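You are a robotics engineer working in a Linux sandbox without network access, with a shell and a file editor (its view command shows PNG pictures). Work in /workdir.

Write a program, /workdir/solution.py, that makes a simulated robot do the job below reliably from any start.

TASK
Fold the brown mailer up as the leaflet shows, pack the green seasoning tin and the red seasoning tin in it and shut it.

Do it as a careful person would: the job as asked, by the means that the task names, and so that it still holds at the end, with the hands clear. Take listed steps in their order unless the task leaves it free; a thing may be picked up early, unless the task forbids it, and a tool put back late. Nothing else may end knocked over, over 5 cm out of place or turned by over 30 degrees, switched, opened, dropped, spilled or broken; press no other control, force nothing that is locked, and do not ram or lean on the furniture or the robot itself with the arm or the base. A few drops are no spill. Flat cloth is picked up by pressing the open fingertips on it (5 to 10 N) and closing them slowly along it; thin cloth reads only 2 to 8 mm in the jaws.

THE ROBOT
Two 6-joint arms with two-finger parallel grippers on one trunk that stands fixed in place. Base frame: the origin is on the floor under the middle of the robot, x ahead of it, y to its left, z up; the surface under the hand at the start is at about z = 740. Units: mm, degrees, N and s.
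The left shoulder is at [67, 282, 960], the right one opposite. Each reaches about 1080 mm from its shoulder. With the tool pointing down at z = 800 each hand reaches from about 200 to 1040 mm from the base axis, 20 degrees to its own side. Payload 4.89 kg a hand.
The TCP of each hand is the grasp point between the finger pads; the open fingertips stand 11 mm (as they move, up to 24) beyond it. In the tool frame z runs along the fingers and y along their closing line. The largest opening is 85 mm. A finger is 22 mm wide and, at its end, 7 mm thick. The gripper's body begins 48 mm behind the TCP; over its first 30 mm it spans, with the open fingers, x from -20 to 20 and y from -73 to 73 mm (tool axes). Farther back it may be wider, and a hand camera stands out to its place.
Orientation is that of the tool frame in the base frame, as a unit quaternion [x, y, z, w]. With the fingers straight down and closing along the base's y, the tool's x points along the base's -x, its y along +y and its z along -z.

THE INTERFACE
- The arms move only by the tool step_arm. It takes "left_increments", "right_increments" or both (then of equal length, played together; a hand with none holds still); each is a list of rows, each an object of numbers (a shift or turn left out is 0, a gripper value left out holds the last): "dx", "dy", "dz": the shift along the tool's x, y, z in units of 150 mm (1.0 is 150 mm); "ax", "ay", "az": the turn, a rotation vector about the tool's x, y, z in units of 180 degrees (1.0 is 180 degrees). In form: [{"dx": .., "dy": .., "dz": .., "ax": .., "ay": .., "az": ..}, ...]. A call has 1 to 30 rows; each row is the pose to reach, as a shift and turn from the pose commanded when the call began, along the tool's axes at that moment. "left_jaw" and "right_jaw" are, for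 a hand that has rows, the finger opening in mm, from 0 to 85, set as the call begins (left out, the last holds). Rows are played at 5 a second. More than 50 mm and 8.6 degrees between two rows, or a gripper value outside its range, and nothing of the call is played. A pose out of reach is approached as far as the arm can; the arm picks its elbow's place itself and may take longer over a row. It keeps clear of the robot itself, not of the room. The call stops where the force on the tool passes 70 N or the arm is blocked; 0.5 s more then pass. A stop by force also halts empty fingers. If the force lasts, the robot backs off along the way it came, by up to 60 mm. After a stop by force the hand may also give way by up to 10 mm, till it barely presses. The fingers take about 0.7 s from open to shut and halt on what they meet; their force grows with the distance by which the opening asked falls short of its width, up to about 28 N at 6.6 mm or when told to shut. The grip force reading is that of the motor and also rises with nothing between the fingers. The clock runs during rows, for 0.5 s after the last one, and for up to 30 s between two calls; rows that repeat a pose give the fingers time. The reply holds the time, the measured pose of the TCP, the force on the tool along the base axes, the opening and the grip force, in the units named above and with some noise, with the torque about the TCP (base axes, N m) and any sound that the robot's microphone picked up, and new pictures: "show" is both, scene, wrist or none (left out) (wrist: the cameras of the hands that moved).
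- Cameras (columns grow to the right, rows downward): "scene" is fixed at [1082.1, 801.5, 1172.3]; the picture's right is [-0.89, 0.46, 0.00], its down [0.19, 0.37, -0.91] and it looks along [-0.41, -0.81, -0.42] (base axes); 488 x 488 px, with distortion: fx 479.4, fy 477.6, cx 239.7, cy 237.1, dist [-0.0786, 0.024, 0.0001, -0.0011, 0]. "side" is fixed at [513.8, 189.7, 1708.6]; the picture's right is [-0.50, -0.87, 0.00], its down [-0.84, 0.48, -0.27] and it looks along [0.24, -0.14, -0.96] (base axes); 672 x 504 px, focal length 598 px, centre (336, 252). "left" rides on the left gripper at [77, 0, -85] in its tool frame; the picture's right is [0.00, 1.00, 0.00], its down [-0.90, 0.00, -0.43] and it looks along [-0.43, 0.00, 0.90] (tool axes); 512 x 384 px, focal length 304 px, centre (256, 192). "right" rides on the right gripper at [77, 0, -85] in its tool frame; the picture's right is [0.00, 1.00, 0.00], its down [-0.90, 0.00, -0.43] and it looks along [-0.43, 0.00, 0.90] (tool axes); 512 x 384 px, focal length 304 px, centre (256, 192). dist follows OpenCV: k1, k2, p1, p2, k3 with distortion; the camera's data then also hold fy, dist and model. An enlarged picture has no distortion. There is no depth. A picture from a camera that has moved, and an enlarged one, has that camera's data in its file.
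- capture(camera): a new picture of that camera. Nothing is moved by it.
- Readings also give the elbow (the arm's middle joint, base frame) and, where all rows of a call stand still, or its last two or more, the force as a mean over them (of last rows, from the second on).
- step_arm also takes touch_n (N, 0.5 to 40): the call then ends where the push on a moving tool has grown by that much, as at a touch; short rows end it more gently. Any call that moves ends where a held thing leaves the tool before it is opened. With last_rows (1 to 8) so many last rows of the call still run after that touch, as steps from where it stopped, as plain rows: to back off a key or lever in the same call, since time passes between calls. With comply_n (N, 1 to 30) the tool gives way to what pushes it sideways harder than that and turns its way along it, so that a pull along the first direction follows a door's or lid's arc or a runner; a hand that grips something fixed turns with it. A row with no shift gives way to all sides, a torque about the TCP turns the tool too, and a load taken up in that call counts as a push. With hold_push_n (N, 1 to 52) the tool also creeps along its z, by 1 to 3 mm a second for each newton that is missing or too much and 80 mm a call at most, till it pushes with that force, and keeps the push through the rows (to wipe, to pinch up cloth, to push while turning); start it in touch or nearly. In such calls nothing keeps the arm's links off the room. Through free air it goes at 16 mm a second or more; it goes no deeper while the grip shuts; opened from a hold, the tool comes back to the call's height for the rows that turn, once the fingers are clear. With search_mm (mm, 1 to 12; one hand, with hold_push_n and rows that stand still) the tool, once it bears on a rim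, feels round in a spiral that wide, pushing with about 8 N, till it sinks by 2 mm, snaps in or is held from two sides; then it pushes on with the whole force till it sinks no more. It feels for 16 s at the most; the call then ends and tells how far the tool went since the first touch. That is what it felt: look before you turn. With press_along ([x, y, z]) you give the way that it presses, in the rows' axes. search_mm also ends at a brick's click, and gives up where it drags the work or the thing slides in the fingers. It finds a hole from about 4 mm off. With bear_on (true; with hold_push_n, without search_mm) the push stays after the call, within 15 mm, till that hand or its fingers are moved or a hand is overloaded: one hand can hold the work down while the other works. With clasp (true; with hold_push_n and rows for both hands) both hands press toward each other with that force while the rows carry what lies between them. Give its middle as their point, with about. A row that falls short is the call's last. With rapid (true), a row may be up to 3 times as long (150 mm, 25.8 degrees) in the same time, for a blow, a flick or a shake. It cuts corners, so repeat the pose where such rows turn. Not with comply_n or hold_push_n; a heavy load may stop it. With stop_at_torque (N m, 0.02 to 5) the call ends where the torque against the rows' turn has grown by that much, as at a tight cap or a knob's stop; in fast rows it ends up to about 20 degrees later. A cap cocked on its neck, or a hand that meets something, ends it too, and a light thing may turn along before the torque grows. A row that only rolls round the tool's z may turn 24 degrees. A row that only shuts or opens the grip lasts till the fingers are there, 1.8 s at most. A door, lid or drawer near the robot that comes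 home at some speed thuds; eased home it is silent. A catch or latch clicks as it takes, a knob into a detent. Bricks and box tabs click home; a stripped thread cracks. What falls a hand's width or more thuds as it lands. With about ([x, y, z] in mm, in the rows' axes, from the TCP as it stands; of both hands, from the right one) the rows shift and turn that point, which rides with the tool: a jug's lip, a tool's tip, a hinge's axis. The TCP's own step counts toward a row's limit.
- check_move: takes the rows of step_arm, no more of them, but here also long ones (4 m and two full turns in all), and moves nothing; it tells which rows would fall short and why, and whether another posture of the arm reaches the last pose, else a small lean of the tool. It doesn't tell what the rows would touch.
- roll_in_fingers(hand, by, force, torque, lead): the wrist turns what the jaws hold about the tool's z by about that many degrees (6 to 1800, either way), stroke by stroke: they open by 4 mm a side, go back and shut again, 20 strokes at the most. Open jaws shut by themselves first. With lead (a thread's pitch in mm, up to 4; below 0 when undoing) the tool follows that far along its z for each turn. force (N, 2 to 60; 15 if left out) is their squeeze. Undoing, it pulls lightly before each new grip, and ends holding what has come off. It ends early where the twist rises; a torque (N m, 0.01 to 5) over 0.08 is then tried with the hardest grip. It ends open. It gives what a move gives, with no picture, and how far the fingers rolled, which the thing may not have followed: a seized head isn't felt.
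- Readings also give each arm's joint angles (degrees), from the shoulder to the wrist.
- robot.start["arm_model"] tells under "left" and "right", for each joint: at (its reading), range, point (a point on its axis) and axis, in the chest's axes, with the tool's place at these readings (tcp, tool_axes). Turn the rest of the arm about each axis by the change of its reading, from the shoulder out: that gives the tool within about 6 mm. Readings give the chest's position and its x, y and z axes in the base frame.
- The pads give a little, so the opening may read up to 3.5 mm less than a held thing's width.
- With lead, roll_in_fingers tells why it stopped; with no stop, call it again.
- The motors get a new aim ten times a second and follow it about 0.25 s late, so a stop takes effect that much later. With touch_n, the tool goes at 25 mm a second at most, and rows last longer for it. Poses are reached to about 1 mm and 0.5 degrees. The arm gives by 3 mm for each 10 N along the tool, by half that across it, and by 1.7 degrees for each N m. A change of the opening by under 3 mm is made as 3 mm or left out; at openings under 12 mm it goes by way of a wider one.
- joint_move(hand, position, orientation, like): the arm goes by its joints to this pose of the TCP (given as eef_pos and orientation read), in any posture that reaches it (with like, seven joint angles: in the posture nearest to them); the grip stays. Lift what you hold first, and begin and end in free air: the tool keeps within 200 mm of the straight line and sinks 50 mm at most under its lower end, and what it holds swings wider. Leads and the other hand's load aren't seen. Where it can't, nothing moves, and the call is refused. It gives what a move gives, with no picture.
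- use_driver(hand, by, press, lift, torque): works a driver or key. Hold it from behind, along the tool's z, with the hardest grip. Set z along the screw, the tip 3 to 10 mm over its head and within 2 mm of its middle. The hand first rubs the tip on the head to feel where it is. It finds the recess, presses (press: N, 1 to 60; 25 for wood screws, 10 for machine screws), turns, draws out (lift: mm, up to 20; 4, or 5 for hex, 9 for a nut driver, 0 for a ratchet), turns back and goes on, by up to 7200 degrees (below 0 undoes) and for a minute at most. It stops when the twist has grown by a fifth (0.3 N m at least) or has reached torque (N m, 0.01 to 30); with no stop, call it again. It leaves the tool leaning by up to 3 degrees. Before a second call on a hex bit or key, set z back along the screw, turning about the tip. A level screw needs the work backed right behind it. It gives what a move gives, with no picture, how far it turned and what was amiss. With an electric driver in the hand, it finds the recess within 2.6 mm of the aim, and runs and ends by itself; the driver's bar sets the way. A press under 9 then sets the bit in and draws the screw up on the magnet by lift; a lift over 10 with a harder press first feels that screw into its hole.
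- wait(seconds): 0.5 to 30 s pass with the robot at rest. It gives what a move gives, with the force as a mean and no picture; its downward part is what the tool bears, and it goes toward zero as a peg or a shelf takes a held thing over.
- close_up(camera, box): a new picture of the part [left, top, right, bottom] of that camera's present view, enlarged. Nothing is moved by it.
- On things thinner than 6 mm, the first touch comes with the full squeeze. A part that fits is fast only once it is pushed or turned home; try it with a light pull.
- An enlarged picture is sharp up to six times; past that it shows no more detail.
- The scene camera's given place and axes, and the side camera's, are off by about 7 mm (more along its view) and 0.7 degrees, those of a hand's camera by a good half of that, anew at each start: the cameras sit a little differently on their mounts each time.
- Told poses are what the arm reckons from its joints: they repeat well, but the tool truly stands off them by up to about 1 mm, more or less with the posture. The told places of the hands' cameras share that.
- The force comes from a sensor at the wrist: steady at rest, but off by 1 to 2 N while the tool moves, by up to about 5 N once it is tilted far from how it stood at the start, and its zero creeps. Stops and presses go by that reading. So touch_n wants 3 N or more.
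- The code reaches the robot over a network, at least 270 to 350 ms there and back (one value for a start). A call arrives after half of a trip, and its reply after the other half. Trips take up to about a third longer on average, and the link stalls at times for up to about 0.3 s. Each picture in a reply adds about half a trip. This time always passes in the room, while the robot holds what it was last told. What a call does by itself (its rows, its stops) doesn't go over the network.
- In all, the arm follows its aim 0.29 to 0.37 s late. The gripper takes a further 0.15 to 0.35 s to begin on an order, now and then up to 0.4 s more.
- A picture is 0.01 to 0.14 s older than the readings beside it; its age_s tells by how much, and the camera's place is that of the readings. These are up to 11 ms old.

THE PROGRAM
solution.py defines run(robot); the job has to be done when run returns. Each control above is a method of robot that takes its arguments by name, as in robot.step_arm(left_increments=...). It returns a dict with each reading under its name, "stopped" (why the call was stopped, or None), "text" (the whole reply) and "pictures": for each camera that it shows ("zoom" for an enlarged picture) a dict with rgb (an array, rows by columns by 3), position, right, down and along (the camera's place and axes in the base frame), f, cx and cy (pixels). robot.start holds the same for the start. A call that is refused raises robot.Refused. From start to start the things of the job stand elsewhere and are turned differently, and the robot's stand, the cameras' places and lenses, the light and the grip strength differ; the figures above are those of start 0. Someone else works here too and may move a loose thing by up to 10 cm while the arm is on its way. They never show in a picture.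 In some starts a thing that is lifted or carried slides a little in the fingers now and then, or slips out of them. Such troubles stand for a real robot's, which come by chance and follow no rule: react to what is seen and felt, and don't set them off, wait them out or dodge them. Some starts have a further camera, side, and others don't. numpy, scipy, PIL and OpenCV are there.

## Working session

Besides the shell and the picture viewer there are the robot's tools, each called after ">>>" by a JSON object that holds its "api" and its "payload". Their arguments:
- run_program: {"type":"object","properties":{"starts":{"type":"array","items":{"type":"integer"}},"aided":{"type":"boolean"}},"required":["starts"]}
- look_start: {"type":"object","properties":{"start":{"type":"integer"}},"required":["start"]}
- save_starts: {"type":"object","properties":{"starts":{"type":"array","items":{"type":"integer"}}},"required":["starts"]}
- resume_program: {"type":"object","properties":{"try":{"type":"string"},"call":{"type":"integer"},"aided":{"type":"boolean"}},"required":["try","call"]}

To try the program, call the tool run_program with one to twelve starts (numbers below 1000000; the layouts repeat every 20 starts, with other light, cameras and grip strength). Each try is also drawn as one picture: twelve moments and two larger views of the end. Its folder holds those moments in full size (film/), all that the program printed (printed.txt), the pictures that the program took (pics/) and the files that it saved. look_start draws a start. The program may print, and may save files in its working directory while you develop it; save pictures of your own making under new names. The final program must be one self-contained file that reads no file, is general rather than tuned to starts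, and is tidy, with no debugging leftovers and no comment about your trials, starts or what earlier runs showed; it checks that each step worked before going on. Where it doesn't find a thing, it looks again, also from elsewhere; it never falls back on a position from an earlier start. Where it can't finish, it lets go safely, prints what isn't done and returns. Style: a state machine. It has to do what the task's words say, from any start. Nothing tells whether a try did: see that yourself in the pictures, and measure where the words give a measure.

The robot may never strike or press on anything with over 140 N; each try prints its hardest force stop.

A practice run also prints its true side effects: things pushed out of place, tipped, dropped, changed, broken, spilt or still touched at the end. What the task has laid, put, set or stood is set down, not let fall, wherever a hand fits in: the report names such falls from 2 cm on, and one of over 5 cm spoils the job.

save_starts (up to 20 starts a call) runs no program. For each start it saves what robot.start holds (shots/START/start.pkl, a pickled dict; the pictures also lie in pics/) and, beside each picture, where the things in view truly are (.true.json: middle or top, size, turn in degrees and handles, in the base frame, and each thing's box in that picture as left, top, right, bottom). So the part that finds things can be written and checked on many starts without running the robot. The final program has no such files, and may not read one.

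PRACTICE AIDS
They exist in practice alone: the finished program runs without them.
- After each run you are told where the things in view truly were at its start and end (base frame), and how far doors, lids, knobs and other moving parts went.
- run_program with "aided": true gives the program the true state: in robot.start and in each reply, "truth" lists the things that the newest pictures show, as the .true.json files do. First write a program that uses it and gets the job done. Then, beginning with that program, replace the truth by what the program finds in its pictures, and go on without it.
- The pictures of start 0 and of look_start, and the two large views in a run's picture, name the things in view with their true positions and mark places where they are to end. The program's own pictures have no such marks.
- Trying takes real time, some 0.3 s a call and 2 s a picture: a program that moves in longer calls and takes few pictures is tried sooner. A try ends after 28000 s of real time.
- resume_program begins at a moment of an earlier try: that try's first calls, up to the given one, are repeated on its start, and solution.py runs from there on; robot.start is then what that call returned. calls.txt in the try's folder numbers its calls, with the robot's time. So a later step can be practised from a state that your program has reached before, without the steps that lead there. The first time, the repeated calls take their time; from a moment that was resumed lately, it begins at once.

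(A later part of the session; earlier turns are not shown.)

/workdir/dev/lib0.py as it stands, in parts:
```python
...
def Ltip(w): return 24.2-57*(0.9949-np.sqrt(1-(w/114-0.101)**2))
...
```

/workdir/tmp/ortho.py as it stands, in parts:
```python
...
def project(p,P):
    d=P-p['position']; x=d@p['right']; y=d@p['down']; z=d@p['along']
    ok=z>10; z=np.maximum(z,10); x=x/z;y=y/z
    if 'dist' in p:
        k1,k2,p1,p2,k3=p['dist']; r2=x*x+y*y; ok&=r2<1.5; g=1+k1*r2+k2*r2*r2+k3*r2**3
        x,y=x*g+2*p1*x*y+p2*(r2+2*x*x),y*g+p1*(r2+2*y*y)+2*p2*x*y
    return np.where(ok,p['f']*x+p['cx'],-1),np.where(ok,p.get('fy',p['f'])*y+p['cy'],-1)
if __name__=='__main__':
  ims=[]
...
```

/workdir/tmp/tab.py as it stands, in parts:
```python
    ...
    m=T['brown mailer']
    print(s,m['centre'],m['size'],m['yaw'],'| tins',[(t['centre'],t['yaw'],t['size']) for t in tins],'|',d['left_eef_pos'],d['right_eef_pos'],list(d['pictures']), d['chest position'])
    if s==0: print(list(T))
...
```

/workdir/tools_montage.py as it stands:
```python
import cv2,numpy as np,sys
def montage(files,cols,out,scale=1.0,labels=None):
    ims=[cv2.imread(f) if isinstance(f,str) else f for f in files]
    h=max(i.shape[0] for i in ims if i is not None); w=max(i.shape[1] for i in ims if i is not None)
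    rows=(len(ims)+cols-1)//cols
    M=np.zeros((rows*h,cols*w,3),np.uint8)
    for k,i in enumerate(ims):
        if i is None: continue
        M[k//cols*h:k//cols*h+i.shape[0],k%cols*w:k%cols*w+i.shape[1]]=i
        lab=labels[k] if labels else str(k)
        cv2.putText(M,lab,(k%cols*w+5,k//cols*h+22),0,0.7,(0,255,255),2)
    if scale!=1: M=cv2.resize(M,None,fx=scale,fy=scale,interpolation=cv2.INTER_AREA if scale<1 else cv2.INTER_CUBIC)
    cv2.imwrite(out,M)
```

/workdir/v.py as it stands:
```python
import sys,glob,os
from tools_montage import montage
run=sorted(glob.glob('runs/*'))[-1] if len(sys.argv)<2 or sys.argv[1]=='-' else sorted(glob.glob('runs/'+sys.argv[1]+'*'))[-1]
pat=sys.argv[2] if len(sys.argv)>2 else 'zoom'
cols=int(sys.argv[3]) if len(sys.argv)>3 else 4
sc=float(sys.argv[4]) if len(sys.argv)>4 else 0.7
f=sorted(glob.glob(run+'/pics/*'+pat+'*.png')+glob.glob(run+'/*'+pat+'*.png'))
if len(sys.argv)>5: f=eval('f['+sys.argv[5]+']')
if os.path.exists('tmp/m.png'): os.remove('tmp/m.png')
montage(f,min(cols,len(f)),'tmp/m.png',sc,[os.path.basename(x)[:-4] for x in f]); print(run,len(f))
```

>>> {"api": "resume_program", "payload": {"try": "011_start11", "call": 90, "aided": true}}

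```text
start 11: the program ran to its end; ended at 519 s after 47 calls; force stops 0; side effects: gift box is still touched; picture: runs/012_start11/film.png
truly, at the start (base frame, mm): brown mailer middle [760.0, 51.0, 741.0], turned -156.0 degrees; seasoning tin middle [537.0, -138.0, 756.0], turned -166.0 degrees; brown mailer inside top [762.0, 47.0, 743.0], turned -156.0 degrees; seasoning tin middle [562.0, -235.0, 756.0], turned -166.0 degrees; brown mailer front wall middle [726.0, 129.0, 741.0], turned to 0.0 degrees (shut 90.0, open 0.0); prep board middle [550.0, -187.0, 743.0], turned -166.0 degrees; brown mailer left front ear middle [831.0, 173.0, 741.0], turned to -0.0 degrees (shut 90.0, open 0.0); brown mailer right front ear middle [622.0, 83.0, 741.0], turned to -0.0 degrees (shut 90.0, open 0.0); brown mailer left outer wall middle [875.0, 101.0, 741.0], turned to -0.0 degrees (shut 90.0, open 0.0); brown mailer right lid wing middle [731.0, -147.0, 741.0], turned to 0.0 degrees (shut 90.0, open 0.0); brown mailer right outer wall middle [645.0, 1.0, 741.0], turned to -0.0 degrees (shut 90.0, open 0.0); brown mailer left wall top middle [907.0, 115.0, 741.0], turned to 0.0 degrees (shut 90.0, open 0.0); brown mailer right wall top middle [613.0, -13.0, 741.0], turned to 0.0 degrees (shut 90.0, open 0.0); brown mailer right back ear middle [689.0, -72.0, 741.0], turned to 0.0 degrees (shut 90.0, open 0.0); brown mailer left inner wall middle [938.0, 128.0, 741.0], turned to 0.0 degrees (shut 90.0, open 0.0); brown mailer right inner wall middle [582.0, -27.0, 741.0], turned to 0.0 degrees (shut 90.0, open 0.0)
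truly, at the end (base frame, mm): brown mailer middle [760.0, 73.0, 741.0], turned -155.0 degrees; seasoning tin middle [535.0, -150.0, 756.0], turned -166.0 degrees; brown mailer inside top [762.0, 69.0, 743.0], turned -155.0 degrees; seasoning tin middle [559.0, -247.0, 756.0], turned -166.0 degrees; brown mailer back wall middle [796.0, -5.0, 742.0], turned to 0.0 degrees (shut 90.0, open 0.0); brown mailer front wall middle [739.0, 118.0, 773.0], turned to 96.6 degrees (shut 90.0, open 0.0); brown mailer left front ear middle [828.0, 179.0, 773.0], turned to -45.1 degrees (shut 90.0, open 0.0); brown mailer right back ear middle [692.0, -52.0, 742.0], turned to 0.2 degrees (shut 90.0, open 0.0); brown mailer right outer wall middle [647.0, 20.0, 742.0], turned to 0.1 degrees (shut 90.0, open 0.0); brown mailer right wall top middle [615.0, 5.0, 742.0], turned to 0.1 degrees (shut 90.0, open 0.0); brown mailer right front ear middle [635.0, 88.0, 773.0], turned to -45.1 degrees (shut 90.0, open 0.0); brown mailer lid middle [832.0, -81.0, 742.0], turned to -0.0 degrees (shut 90.0, open 0.0); brown mailer left outer wall middle [873.0, 126.0, 742.0], turned to 0.2 degrees (shut 90.0, open 0.0); brown mailer right lid wing middle [736.0, -126.0, 742.0], turned to 0.2 degrees (shut 90.0, open 0.0); brown mailer left back ear middle [899.0, 45.0, 742.0], turned to 0.6 degrees (shut 90.0, open 0.0); brown mailer right inner wall middle [584.0, -10.0, 742.0], turned to -0.1 degrees (shut 90.0, open 0.0)
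truly, parts that move: brown mailer front wall turns from 90 (shut) to 0 (open) degrees: 0 at the start, 0 to 161.1 on the way, 96.6 at the end; brown mailer left front ear turns from 90 (shut) to 0 (open) degrees: -0 at the start, -78.5 to -0 on the way, -45.1 at the end; brown mailer right front ear turns from 90 (shut) to 0 (open) degrees: -0 at the start, -78.5 to -0 on the way, -45.1 at the end; brown mailer left outer wall turns from 90 (shut) to 0 (open) degrees: -0 at the start, -0 to 0.2 on the way, 0.2 at the end; brown mailer right lid wing turns from 90 (shut) to 0 (open) degrees: 0 at the start, 0 to 0.2 on the way, 0.2 at the end; brown mailer right outer wall turns from 90 (shut) to 0 (open) degrees: -0 at the start, -0 to 0.3 on the way, 0.1 at the end; brown mailer left wall top turns from 90 (shut) to 0 (open) degrees: 0 at the start, 0 to 0 on the way, -0 at the end; brown mailer right wall top turns from 90 (shut) to 0 (open) degrees: 0 at the start, -0.2 to 0.1 on the way, 0.1 at the end
[754.  76. 740.] {'front wall': 87.8, 'back wall': 1.0, 'L back ear': 0.7}
{'front wall': 133.8, 'L back ear': 0.6}
{'front wall': 134.2, 'L back ear': 0.6}
{'front wall': 136.1, 'R front ear': -1.4, 'L front ear': -1.4, 'L back ear': 0.6}
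150 0.5 141.7 [-5.   4.3  6.7] 83.6 83.6
150 0.5 141.1 [-3.4  4.9  6.2] 83.7 83.7
!! 29 left 2.5 0.4 []
150 30 140.6 [-3.5  4.2  6.4] 83.7 83.7
165 0.5 151.5 [-4.1  2.3 13.3] 87.8 87.8
180 0.5 161.0 [-8.5  4.9 21.8] 93.1 93.1
!! 41 left 2.6 0.4 []
180 0.5 161.0 [-7.7  5.7 21.1] 95.1 95.1
180 30 161.1 [-7.5  6.5 21.6] 96.6 96.6
```

```bash
cd /workdir
cat > tmp/grid.py <<'E'
import cv2,json,numpy as np,sys,pickle
sys.path.insert(0,'.'); sys.path.insert(0,'tmp')
from ortho import project
def load(f):
    p=json.load(open(f+'.json')); p={k:(np.array(v) if isinstance(v,list) else v) for k,v in p.items()}; p['bgr']=cv2.imread(f+'.png'); return p
def rect(p,o,ex,ey,xr,yr,S,g=20):
    Xs,Ys=np.meshgrid(np.arange(xr[0],xr[1],1/S),np.arange(yr[1],yr[0],-1/S))
    u,v=project(p,o+Xs[...,None]*ex+Ys[...,None]*ey)
    im=cv2.remap(p['bgr'],(u-.5).astype('f'),(v-.5).astype('f'),cv2.INTER_CUBIC)
    return im
def grid(im,xr,yr,S,g=20):
    ov=im.copy()
    for x in range(int(np.ceil(xr[0]/g))*g,xr[1],g):
        cv2.line(ov,(int((x-xr[0])*S),0),(int((x-xr[0])*S),im.shape[0]),(255,255,0),1); cv2.putText(im,str(x),(int((x-xr[0])*S)+2,12),0,0.4,(255,0,0),1)
    for y in range(int(np.ceil(yr[0]/g))*g,yr[1],g):
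        cv2.line(ov,(0,int((yr[1]-y)*S)),(im.shape[1],int((yr[1]-y)*S)),(255,255,0),1); cv2.putText(im,str(y),(2,int((yr[1]-y)*S)-2),0,0.4,(255,0,0),1)
    return cv2.addWeighted(im,0.75,ov,0.25,0)
if __name__=='__main__':
    out=[]
    for n in ('003','007','011'):
        p=load(f'runs/005_start11/pics/{n}_zoom'); sc=load('runs/005_start11/pics/000_scene')
        d=sc['along'].copy(); d[2]=0; d/=np.linalg.norm(d); e=np.cross([0,0,1],d)
        xr,yr=(-110,110),(-40,250)
        im=rect(p,np.array([948.4,251.9,953.7]),-e,np.array([0,0,1.]),xr,yr,2.6)
        im=(255*(im/255.)**0.55).astype('uint8')
        out.append(grid(im,xr,yr,2.6))
    cv2.imwrite('tmp/m.png',np.hstack(out))
E
python3 tmp/grid.py
```

```text
(no output)
```

View /workdir/tmp/m.png

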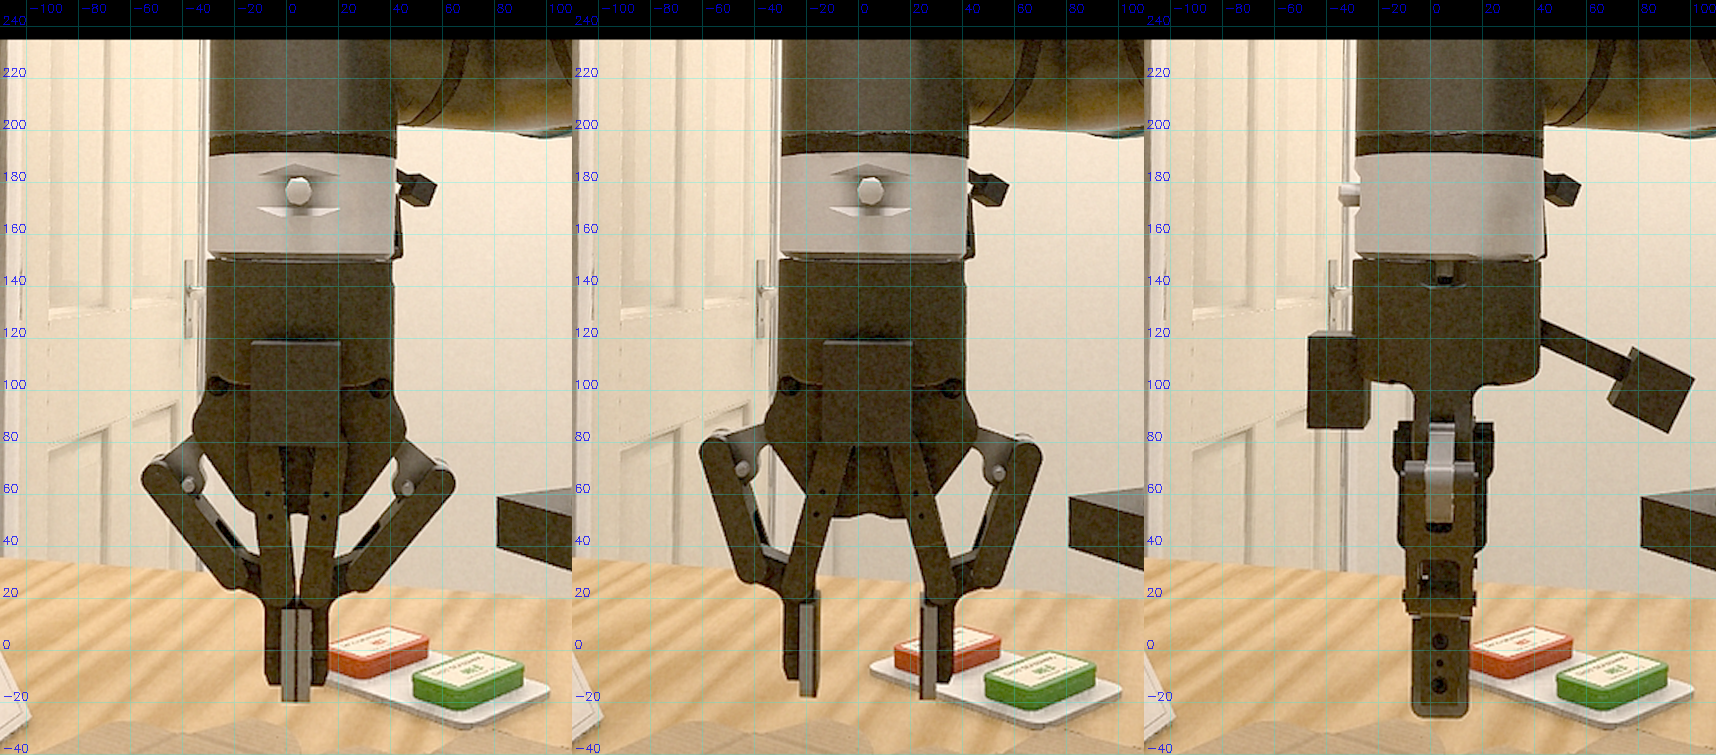

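```bash
cd /workdir; cat > tmp/g2.py <<'E'
from grid import *
a=np.radians(-136); ex=np.array([np.cos(a),np.sin(a),0]); ey=np.array([-np.sin(a),np.cos(a),0]); o=np.array([800,112,743.])
xr,yr=(-240,60),(-130,290); S=3.4
out=None
for n in ('007','003','002','001'):
    p=load(f'runs/002_start14/pics/{n}_zoom'); im=rect(p,o,ex,ey,xr,yr,S)
    if out is None: out=im
    else:
        m=cv2.erode((im.sum(2)>0).astype('uint8'),np.ones((7,7)))>0; out[m]=im[m]
out=np.clip((out.astype(float)-np.array([70,110,140]))*2.2+128,0,255).astype('uint8')
cv2.imwrite('tmp/m.png',grid(out,xr,yr,S,10))
E
cd /workdir; PYTHONPATH=tmp python3 tmp/g2.py
```

```text
Traceback (most recent call last):
  File "/workdir/tmp/g2.py", line 1, in <module>
    from grid import *
  File "/workdir/tmp/grid.py", line 1, in <module>
    import cv2,json,numpy as np,sys,pickle
ModuleNotFoundError: No module named 'cv2'
```

View /workdir/tmp/m.png

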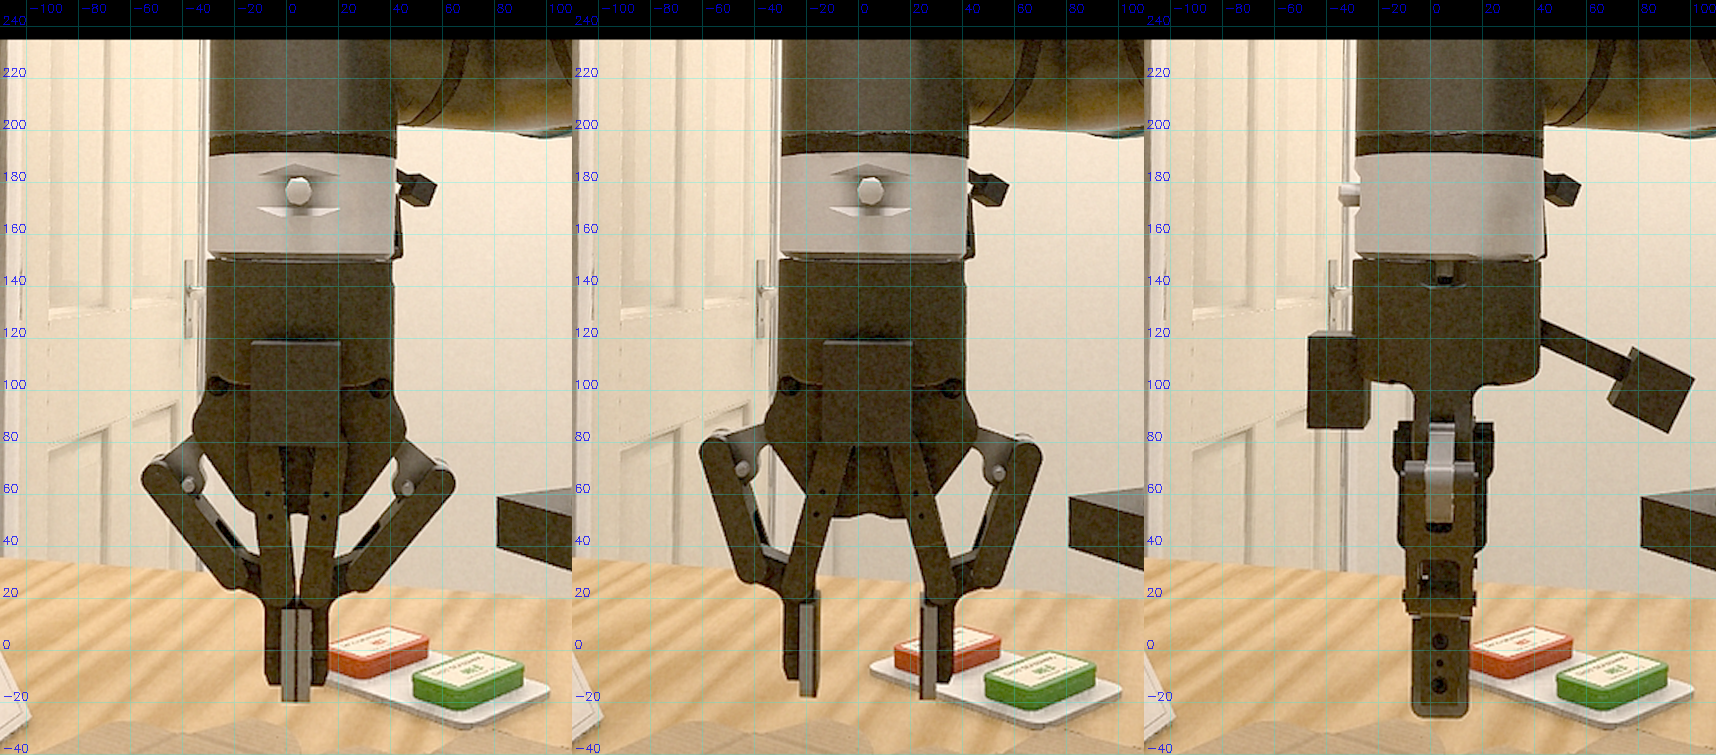

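```bash
cd /workdir; rm tmp/m.png; python3 tmp/g2.py
```

```text
(no output)
```

View /workdir/tmp/m.png

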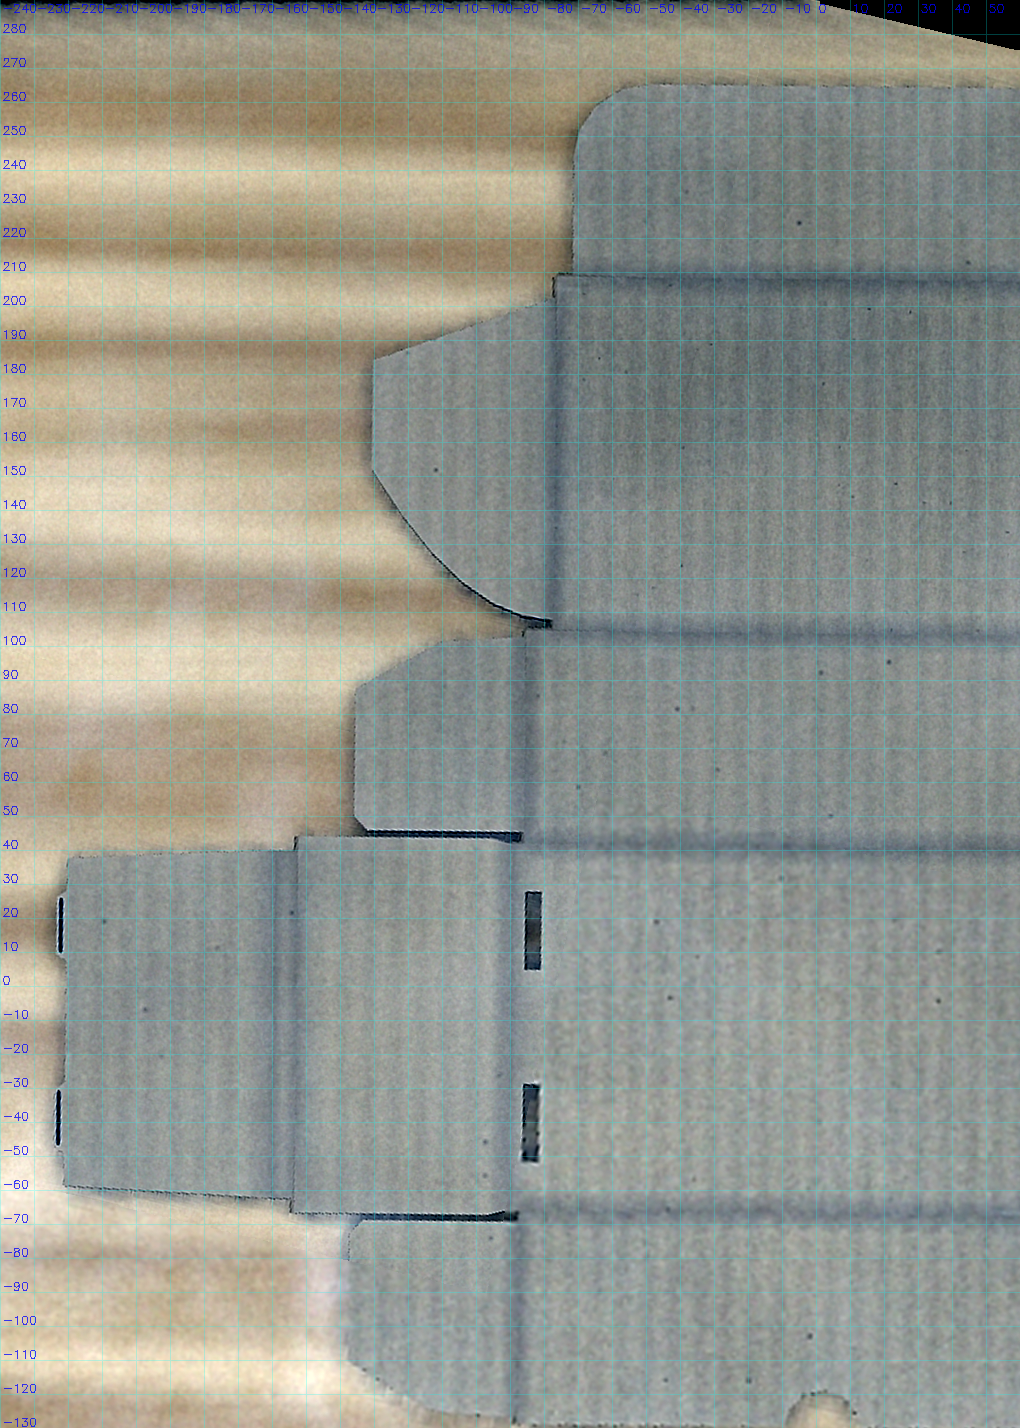

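```bash
cd /workdir
cat > dev/a_geom.py <<'E'
import time

import cv2
import numpy as np
from scipy.spatial.transform import Rotation

X, Y, Z = np.eye(3)
HANDS = ("left", "right")


def vec(*values):
    return np.array(values, float)


def unit(v):
    return np.asarray(v, float) / np.linalg.norm(v)


def sin(degrees):
    return np.sin(np.radians(degrees))


def cos(degrees):
    return np.cos(np.radians(degrees))


def wrap(degrees):
    return (degrees + 180.0) % 360.0 - 180.0


def other(hand):
    return "right" if hand == "left" else "left"


def shift(*offset):
    """A pose (4 x 4) that only shifts."""
    pose = np.eye(4)
    pose[:3, 3] = offset if len(offset) == 3 else offset[0]
    return pose


def turn(axis, degrees, point=(0.0, 0.0, 0.0)):
    """A pose that turns about an axis through a point."""
    x, y, z = unit(axis)
    cross = np.array([[0, -z, y], [z, 0, -x], [-y, x, 0]])
    pose = np.eye(4)
    pose[:3, :3] += sin(degrees) * cross + (1 - cos(degrees)) * cross @ cross
    pose[:3, 3] = np.asarray(point, float) - pose[:3, :3] @ point
    return pose


def place(pose, points):
    return np.asarray(points, float) @ pose[:3, :3].T + pose[:3, 3]


def inverse(pose):
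    back = np.eye(4)
    back[:3, :3] = pose[:3, :3].T
    back[:3, 3] = -pose[:3, :3].T @ pose[:3, 3]
    return back


def between(a, b, step, angle):
    """Poses that lead evenly from a to b (without a), at most step mm and angle degrees apart."""
    spin = Rotation.from_matrix(a[:3, :3].T @ b[:3, :3]).as_rotvec()
    span = b[:3, 3] - a[:3, 3]
    count = int(np.ceil(max(np.linalg.norm(span) / step, np.degrees(np.linalg.norm(spin)) / angle, 0.5)))
    poses = []
    for part in np.arange(1, count + 1) / count:
        pose = shift(a[:3, 3] + span * part)
        pose[:3, :3] = a[:3, :3] @ Rotation.from_rotvec(spin * part).as_matrix()
        poses.append(pose)
    return poses


def tip_reach(opening):
    """How far the fingertips stand beyond the TCP at this opening."""
    return 24.2 - 57.0 * (0.9949 - np.sqrt(1 - (opening / 114.0 - 0.101) ** 2))


def tool(point, along, closing, opening=0.0, x=0.0, y=0.0):
    """The TCP pose that puts the spot (x, y) of the fingertips' plane at a point."""
    along = unit(along)
    closing = unit(np.asarray(closing, float) - along * np.dot(closing, along))
    pose = np.eye(4)
    pose[:3, :3] = np.column_stack([np.cross(closing, along), closing, along])
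    pose[:3, 3] = np.asarray(point, float) - pose[:3, :3] @ vec(x, y, tip_reach(opening))
    return pose


E
cat > dev/b_arm.py <<'E'
class Arm:
    """Kinematics of one arm in its elbow-up posture."""

    def __init__(self, start, hand):
        model = start["arm_model"][hand]
        points = np.array(model["point"]) + start["chest position"]
        normal = vec(*model["axis"][1])
        self.side = 1.0 if hand == "left" else -1.0
        self.base = points[0]
        self.limits = np.delete(np.array(model["range"]), 2, axis=0)
        in_plane = points - np.outer((points - self.base) @ normal, normal)
        self.upper = np.linalg.norm(in_plane[3] - in_plane[1])
        self.fore = np.linalg.norm(in_plane[4] - in_plane[3])
        self.offset = (points[6] - self.base) @ normal
        tcp = vec(*model["tcp"]) + start["chest position"]
        along = np.cross(normal, model["axis"][5]) * self.side
        self.length = (tcp - points[5]) @ along
        self.wrist = (tcp - points[5]) @ vec(*model["axis"][5]) * self.side

    def solve(self, poses):
        """Joint angles (n x 6), room left to the limits (about mm) and the links' end points."""
        poses = np.asarray(poses).reshape(-1, 4, 4)
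        along = poses[:, :3, 2]
        centre = poses[:, :3, 3] - self.length * along - self.base
        radius = np.maximum(np.hypot(centre[:, 0], centre[:, 1]), abs(self.offset) + 1e-6)
        heading = np.arctan2(centre[:, 1], centre[:, 0]) - np.arcsin(self.offset / radius)
        out = np.stack([np.cos(heading), np.sin(heading), 0 * heading], 1)
        normal = np.cross(Z, out)
        link = np.cross(along, normal)
        link /= np.linalg.norm(link, axis=1, keepdims=True) + 1e-9
        wrist = centre - self.wrist * link
        r, h = (wrist * out).sum(1), wrist[:, 2]
        span = np.hypot(r, h)
        bend = np.arccos(np.clip((span ** 2 - self.upper ** 2 - self.fore ** 2) / (2 * self.upper * self.fore), -1, 1))
        lean = np.arctan2(r, h) - np.arctan2(self.fore * np.sin(bend), self.upper + self.fore * np.cos(bend))
        pitch = np.arctan2(link[:, 2], (link * out).sum(1))
        swing = np.arccos(np.clip(-self.side * (along * normal).sum(1), -1, 1))
        x_axis = poses[:, :3, 0]
        roll = self.side * np.arctan2((np.cross(link, x_axis) * along).sum(1), -(link * x_axis).sum(1))
        joints = np.degrees(np.stack([-self.side * heading, lean, bend, lean + bend + pitch, swing, roll], 1))
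        slack = np.minimum(joints - self.limits[:, 0], self.limits[:, 1] - joints)
        slack[:, 2] = self.limits[2, 1] - joints[:, 2]
        slack[:, 4] = 75.0 - abs(joints[:, 4] - 90.0)
        room = np.min([2.5 * slack.min(1), self.upper + self.fore - span, radius - 260.0], axis=0)
        elbow = self.upper * (np.sin(lean)[:, None] * out + np.cos(lean)[:, None] * Z)
        aside = self.offset * normal
        links = np.stack([aside, elbow + aside, elbow, wrist - aside, wrist, centre], 1) + self.base
        return joints, room, links

    def pose(self, joints):
        q = joints
        pose = shift(self.base) @ turn(Z, -self.side * q[0]) @ turn(Y, q[1]) @ shift(0, 0, self.upper)
        pose = pose @ turn(Y, q[2]) @ shift(0, self.offset, self.fore) @ turn(Y, -q[3]) @ shift(self.wrist, 0, 0)
        return pose @ turn(X, self.side * (q[4] - 90)) @ turn(Y, 180) @ turn(Z, -self.side * q[5]) @ shift(0, 0, self.length)


E
cat > dev/x_bot.py <<'E'
np.set_printoptions(precision=1, suppress=True, linewidth=200)
class Bot:
    def __init__(s, robot):
        s.r = robot; s.truth = {}; s.cams = {}; s.n = 0; s.fresh = []
        s.take(robot.start)
        s.cmd = {h: s.meas(h) for h in HANDS}
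        s.arm = {h: Arm(START, h) for h in HANDS}
    def take(s, r):
        s.last = r; s.n += 1
        s.cams.update(r.get('pictures', {}))
        if 'truth' in r:
            s.fresh = r['truth']
            for t in r['truth']: s.truth[t['name']] = t
        return r
    def meas(s, h):
        P = shift(s.last[h + '_eef_pos']); P[:3, :3] = Rotation.from_quat(s.last[h + '_orientation']).as_matrix(); return P
    def F(s, h): return vec(*s.last[h + '_contact_force'])
    def rows(s, h, poses):
        out = []
        for P in poses:
            D = inverse(s.cmd[h]) @ P
            out.append(dict(zip(('dx', 'dy', 'dz', 'ax', 'ay', 'az'), map(float, (*D[:3, 3] / 150, *Rotation.from_matrix(D[:3, :3]).as_rotvec() / np.pi)))))
        return out
    def go(s, h, poses, step=40, ang=8, jaw=None, **kw):
        if isinstance(poses, np.ndarray) and poses.ndim == 2: poses = [poses]
        pts = []; a = s.cmd[h]
        for P in poses: pts += between(a, P, step, ang); a = P
        q, room, _ = s.arm[h].solve(pts)
        if room.min() < 3: print('?? room', h, room.min().round(), q[room.argmin()])
        while pts:
            part, pts = pts[:30], pts[30:]
            a = {h + '_increments': s.rows(h, part)}; a.update(kw)
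            if jaw is not None: a[h + '_jaw'] = float(jaw)
            r = s.take(s.r.step_arm(**a))
            extra = [l for l in r['text'].split('\n') if not l.startswith(('clock', 'left_', 'right_', 'chest', 'left joints', 'right joints'))]
            if extra and 'as much as was asked' not in extra[0]: print('!!', s.n, h, extra)
            if r['stopped'] or 'hold_push_n' in kw or 'out of reach' in r['text']:
                s.cmd[h] = s.meas(h)
                if r['stopped']: break
            else: s.cmd[h] = part[-1]
        return r
    def by(s, h, d, **kw): return s.go(h, shift(d) @ s.cmd[h], **kw)
    def fly(s, h, P, up=1000, jaw=None):
        """rise, cross in joint space, come down"""
        A = s.cmd[h]; a = shift(0, 0, max(0, up - A[2, 3])) @ A; b = shift(0, 0, max(0, up - P[2, 3])) @ P
        q = s.arm[h].solve([a, b])[0]
        n = int(max(2, abs(q[1] - q[0]).max() / 6))
        ea = a @ inverse(s.arm[h].pose(q[0]))
        return s.go(h, [a] + [s.arm[h].pose(q[0] + (q[1] - q[0]) * t) for t in np.linspace(0, 1, n + 1)[1:-1]] + [b, P], jaw=jaw)
    def jaw(s, h, w, n=3, **kw): return s.go(h, [s.cmd[h]] * n, jaw=w, **kw)
    def cap(s, c): return s.take(s.r.capture(camera=c))
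    def wait(s, t): return s.take(s.r.wait(seconds=t))
    def press(s, h, force, d=-Z, far=30):
        s.by(h, d * far, step=2, touch_n=3.5); s.go(h, [shift(d * (force - 1) / 2.3) @ s.cmd[h]] * 2)
    def zoom(s, c, P, half=60):
        p = s.cams[c] if c in s.cams else s.cap(c)['pictures'][c]
        d = P - p['position']; u = p['cx'] + p['f'] * (d @ p['right']) / (d @ p['along']); v = p['cy'] + p['f'] * (d @ p['down']) / (d @ p['along'])
        H, W = p['rgb'].shape[:2]; hh = half * H / W
        u = np.clip(u, half, W - half); v = np.clip(v, hh, H - hh)
        return s.take(s.r.close_up(camera=c, box=[int(u - half), int(v - hh), int(u + half), int(v + hh)]))
    def angles(s):
        short = lambda n: ''.join(w[0].upper() if w in ('left', 'right') else w[:2] for w in n[13:].split())
        return ' '.join('%s=%.0f' % (short(t['name']), t['now']) for t in sorted(s.fresh, key=lambda t: t['name']) if 'now' in t and abs(t['now']) > 1.5)
    def box(s):
        t = s.truth['brown mailer']; return shift(t['centre'][0], t['centre'][1], 740) @ turn(Z, t['yaw'])
    def say(s, what, h=None):
        t = s.truth['brown mailer']
        print(what, '#%d' % s.n, s.angles(), [round(v) for v in t['centre']], round(t['yaw']), 'tilt', t['tilt'], s.box()[:3, :3].T @ s.F(h) if h else '')
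E
cat > mk.sh <<'E'
#!/bin/bash
# experiment build: geometry + arm + dev bot + given experiment files
cd /workdir
python3 - "$@" <<'P'
import pickle,sys
d=pickle.load(open('shots/0/start.pkl','rb'))
s=open('dev/a_geom.py').read()+open('dev/b_arm.py').read()+'START='+repr({k:d[k] for k in('arm_model','chest position')})+'\n'+open('dev/x_bot.py').read()
for f in sys.argv[1:]: s+=open('dev/'+f+'.py').read()
open('solution.py','w').write(s)
P
python3 -c "import solution"
E
chmod +x mk.sh
cat > dev/e8.py <<'E'
def run(robot):
    b=Bot(robot); B=b.box(); c=B[:3,3]
    b.fly('left',B@tool((0,20,15),-Z,-X,80),jaw=80); b.press('left',10)
    b.go('left',shift(-25,55,0)@b.cmd['left'],step=10); b.say('dragged','left')
    b.by('left',Z*60); B=b.box()
    b.fly('left',B@tool((40,-125,15),-Z,-X,0,x=11),up=850,jaw=0)
    b.fly('right',B@tool((40,30,15),(-0.1,-0.6,-0.8),-X),jaw=0); b.press('right',20); b.say('held','right')
    b.press('left',2); b.say('down','left')
    M=B[:3,:3]
    b.by('left',M@Y*11,step=2); b.say('pushed','left')
    for t in (0.5,0.5,2,5): b.wait(t); b.say('wait','left'); print(place(inverse(B),b.meas('left')[:3,3]))
    b.by('left',M@Y*2,step=2); b.say('pushed','left'); print(place(inverse(B),b.meas('left')[:3,3]))
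    for k in range(4):
        b.by('left',M@vec(0,1+k,5),step=2); b.say('lift','left')
E
./mk.sh e8; python3 - <<'E'
import pickle,numpy as np
from solution import *
for s in (0,3,9):
    d=pickle.load(open(f'shots/{s}/start.pkl','rb'))
    for h in HANDS:
        a=Arm(d,h); P=shift(d[h+'_eef_pos']); P[:3,:3]=Rotation.from_quat(d[h+'_orientation']).as_matrix()
        q,room,l=a.solve(P); print(q[0],d[h+'_joint angles'],room,abs(a.pose(q[0])-P).max().round(3),a.length,a.wrist,a.offset)
        P=P@turn((1,2,0.4),40); q,_,_=a.solve(P); print(abs(a.pose(q[0])-P).max().round(3))
E
```

```text
[ -2.8   3.  108.7 111.7  89.9  -2.8] [-2.8, 3.0, 0.0, 108.7, 111.7, 89.9, -2.8] [138.2] 0.0 242.00585742000013 99.98039999999999 -134.09199999999998
0.0
[ 12.    3.4  98.4 101.8  90.   12. ] [12.0, 3.5, 0.0, 98.4, 101.8, 90.0, 12.1] [164.1] 0.0 242.03952374999992 99.88980000000002 133.96574999999999
0.0
[-88.6   4.9 104.5 109.6  90.  -88.7] [-88.6, 4.9, 0.0, 104.5, 109.6, 90.0, -88.6] [148.6] 0.0 242.0718375540001 99.92263999999996 -134.08717000000001
0.0
[ 31.2  26.3  80.1 106.4  90.1  31.2] [31.2, 26.3, 0.0, 80.1, 106.4, 90.0, 31.2] [187.4] 0.0 242.0908132 99.98016000000005 133.95844000000002
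0.0
[-88.6   3.   98.4 101.5  90.  -88.6] [-88.5, 3.0, 0.0, 98.4, 101.5, 90.0, -88.5] [163.9] 0.0 242.0816870389999 100.02469000000009 -133.97976000000003
0.0
[ 32.6  26.4  73.7 100.2  90.1  32.6] [32.5, 26.4, 0.0, 73.6, 100.1, 90.0, 32.5] [162.9] 0.0 241.9967274989999 100.01492000000006 133.93892999999994
0.0
```

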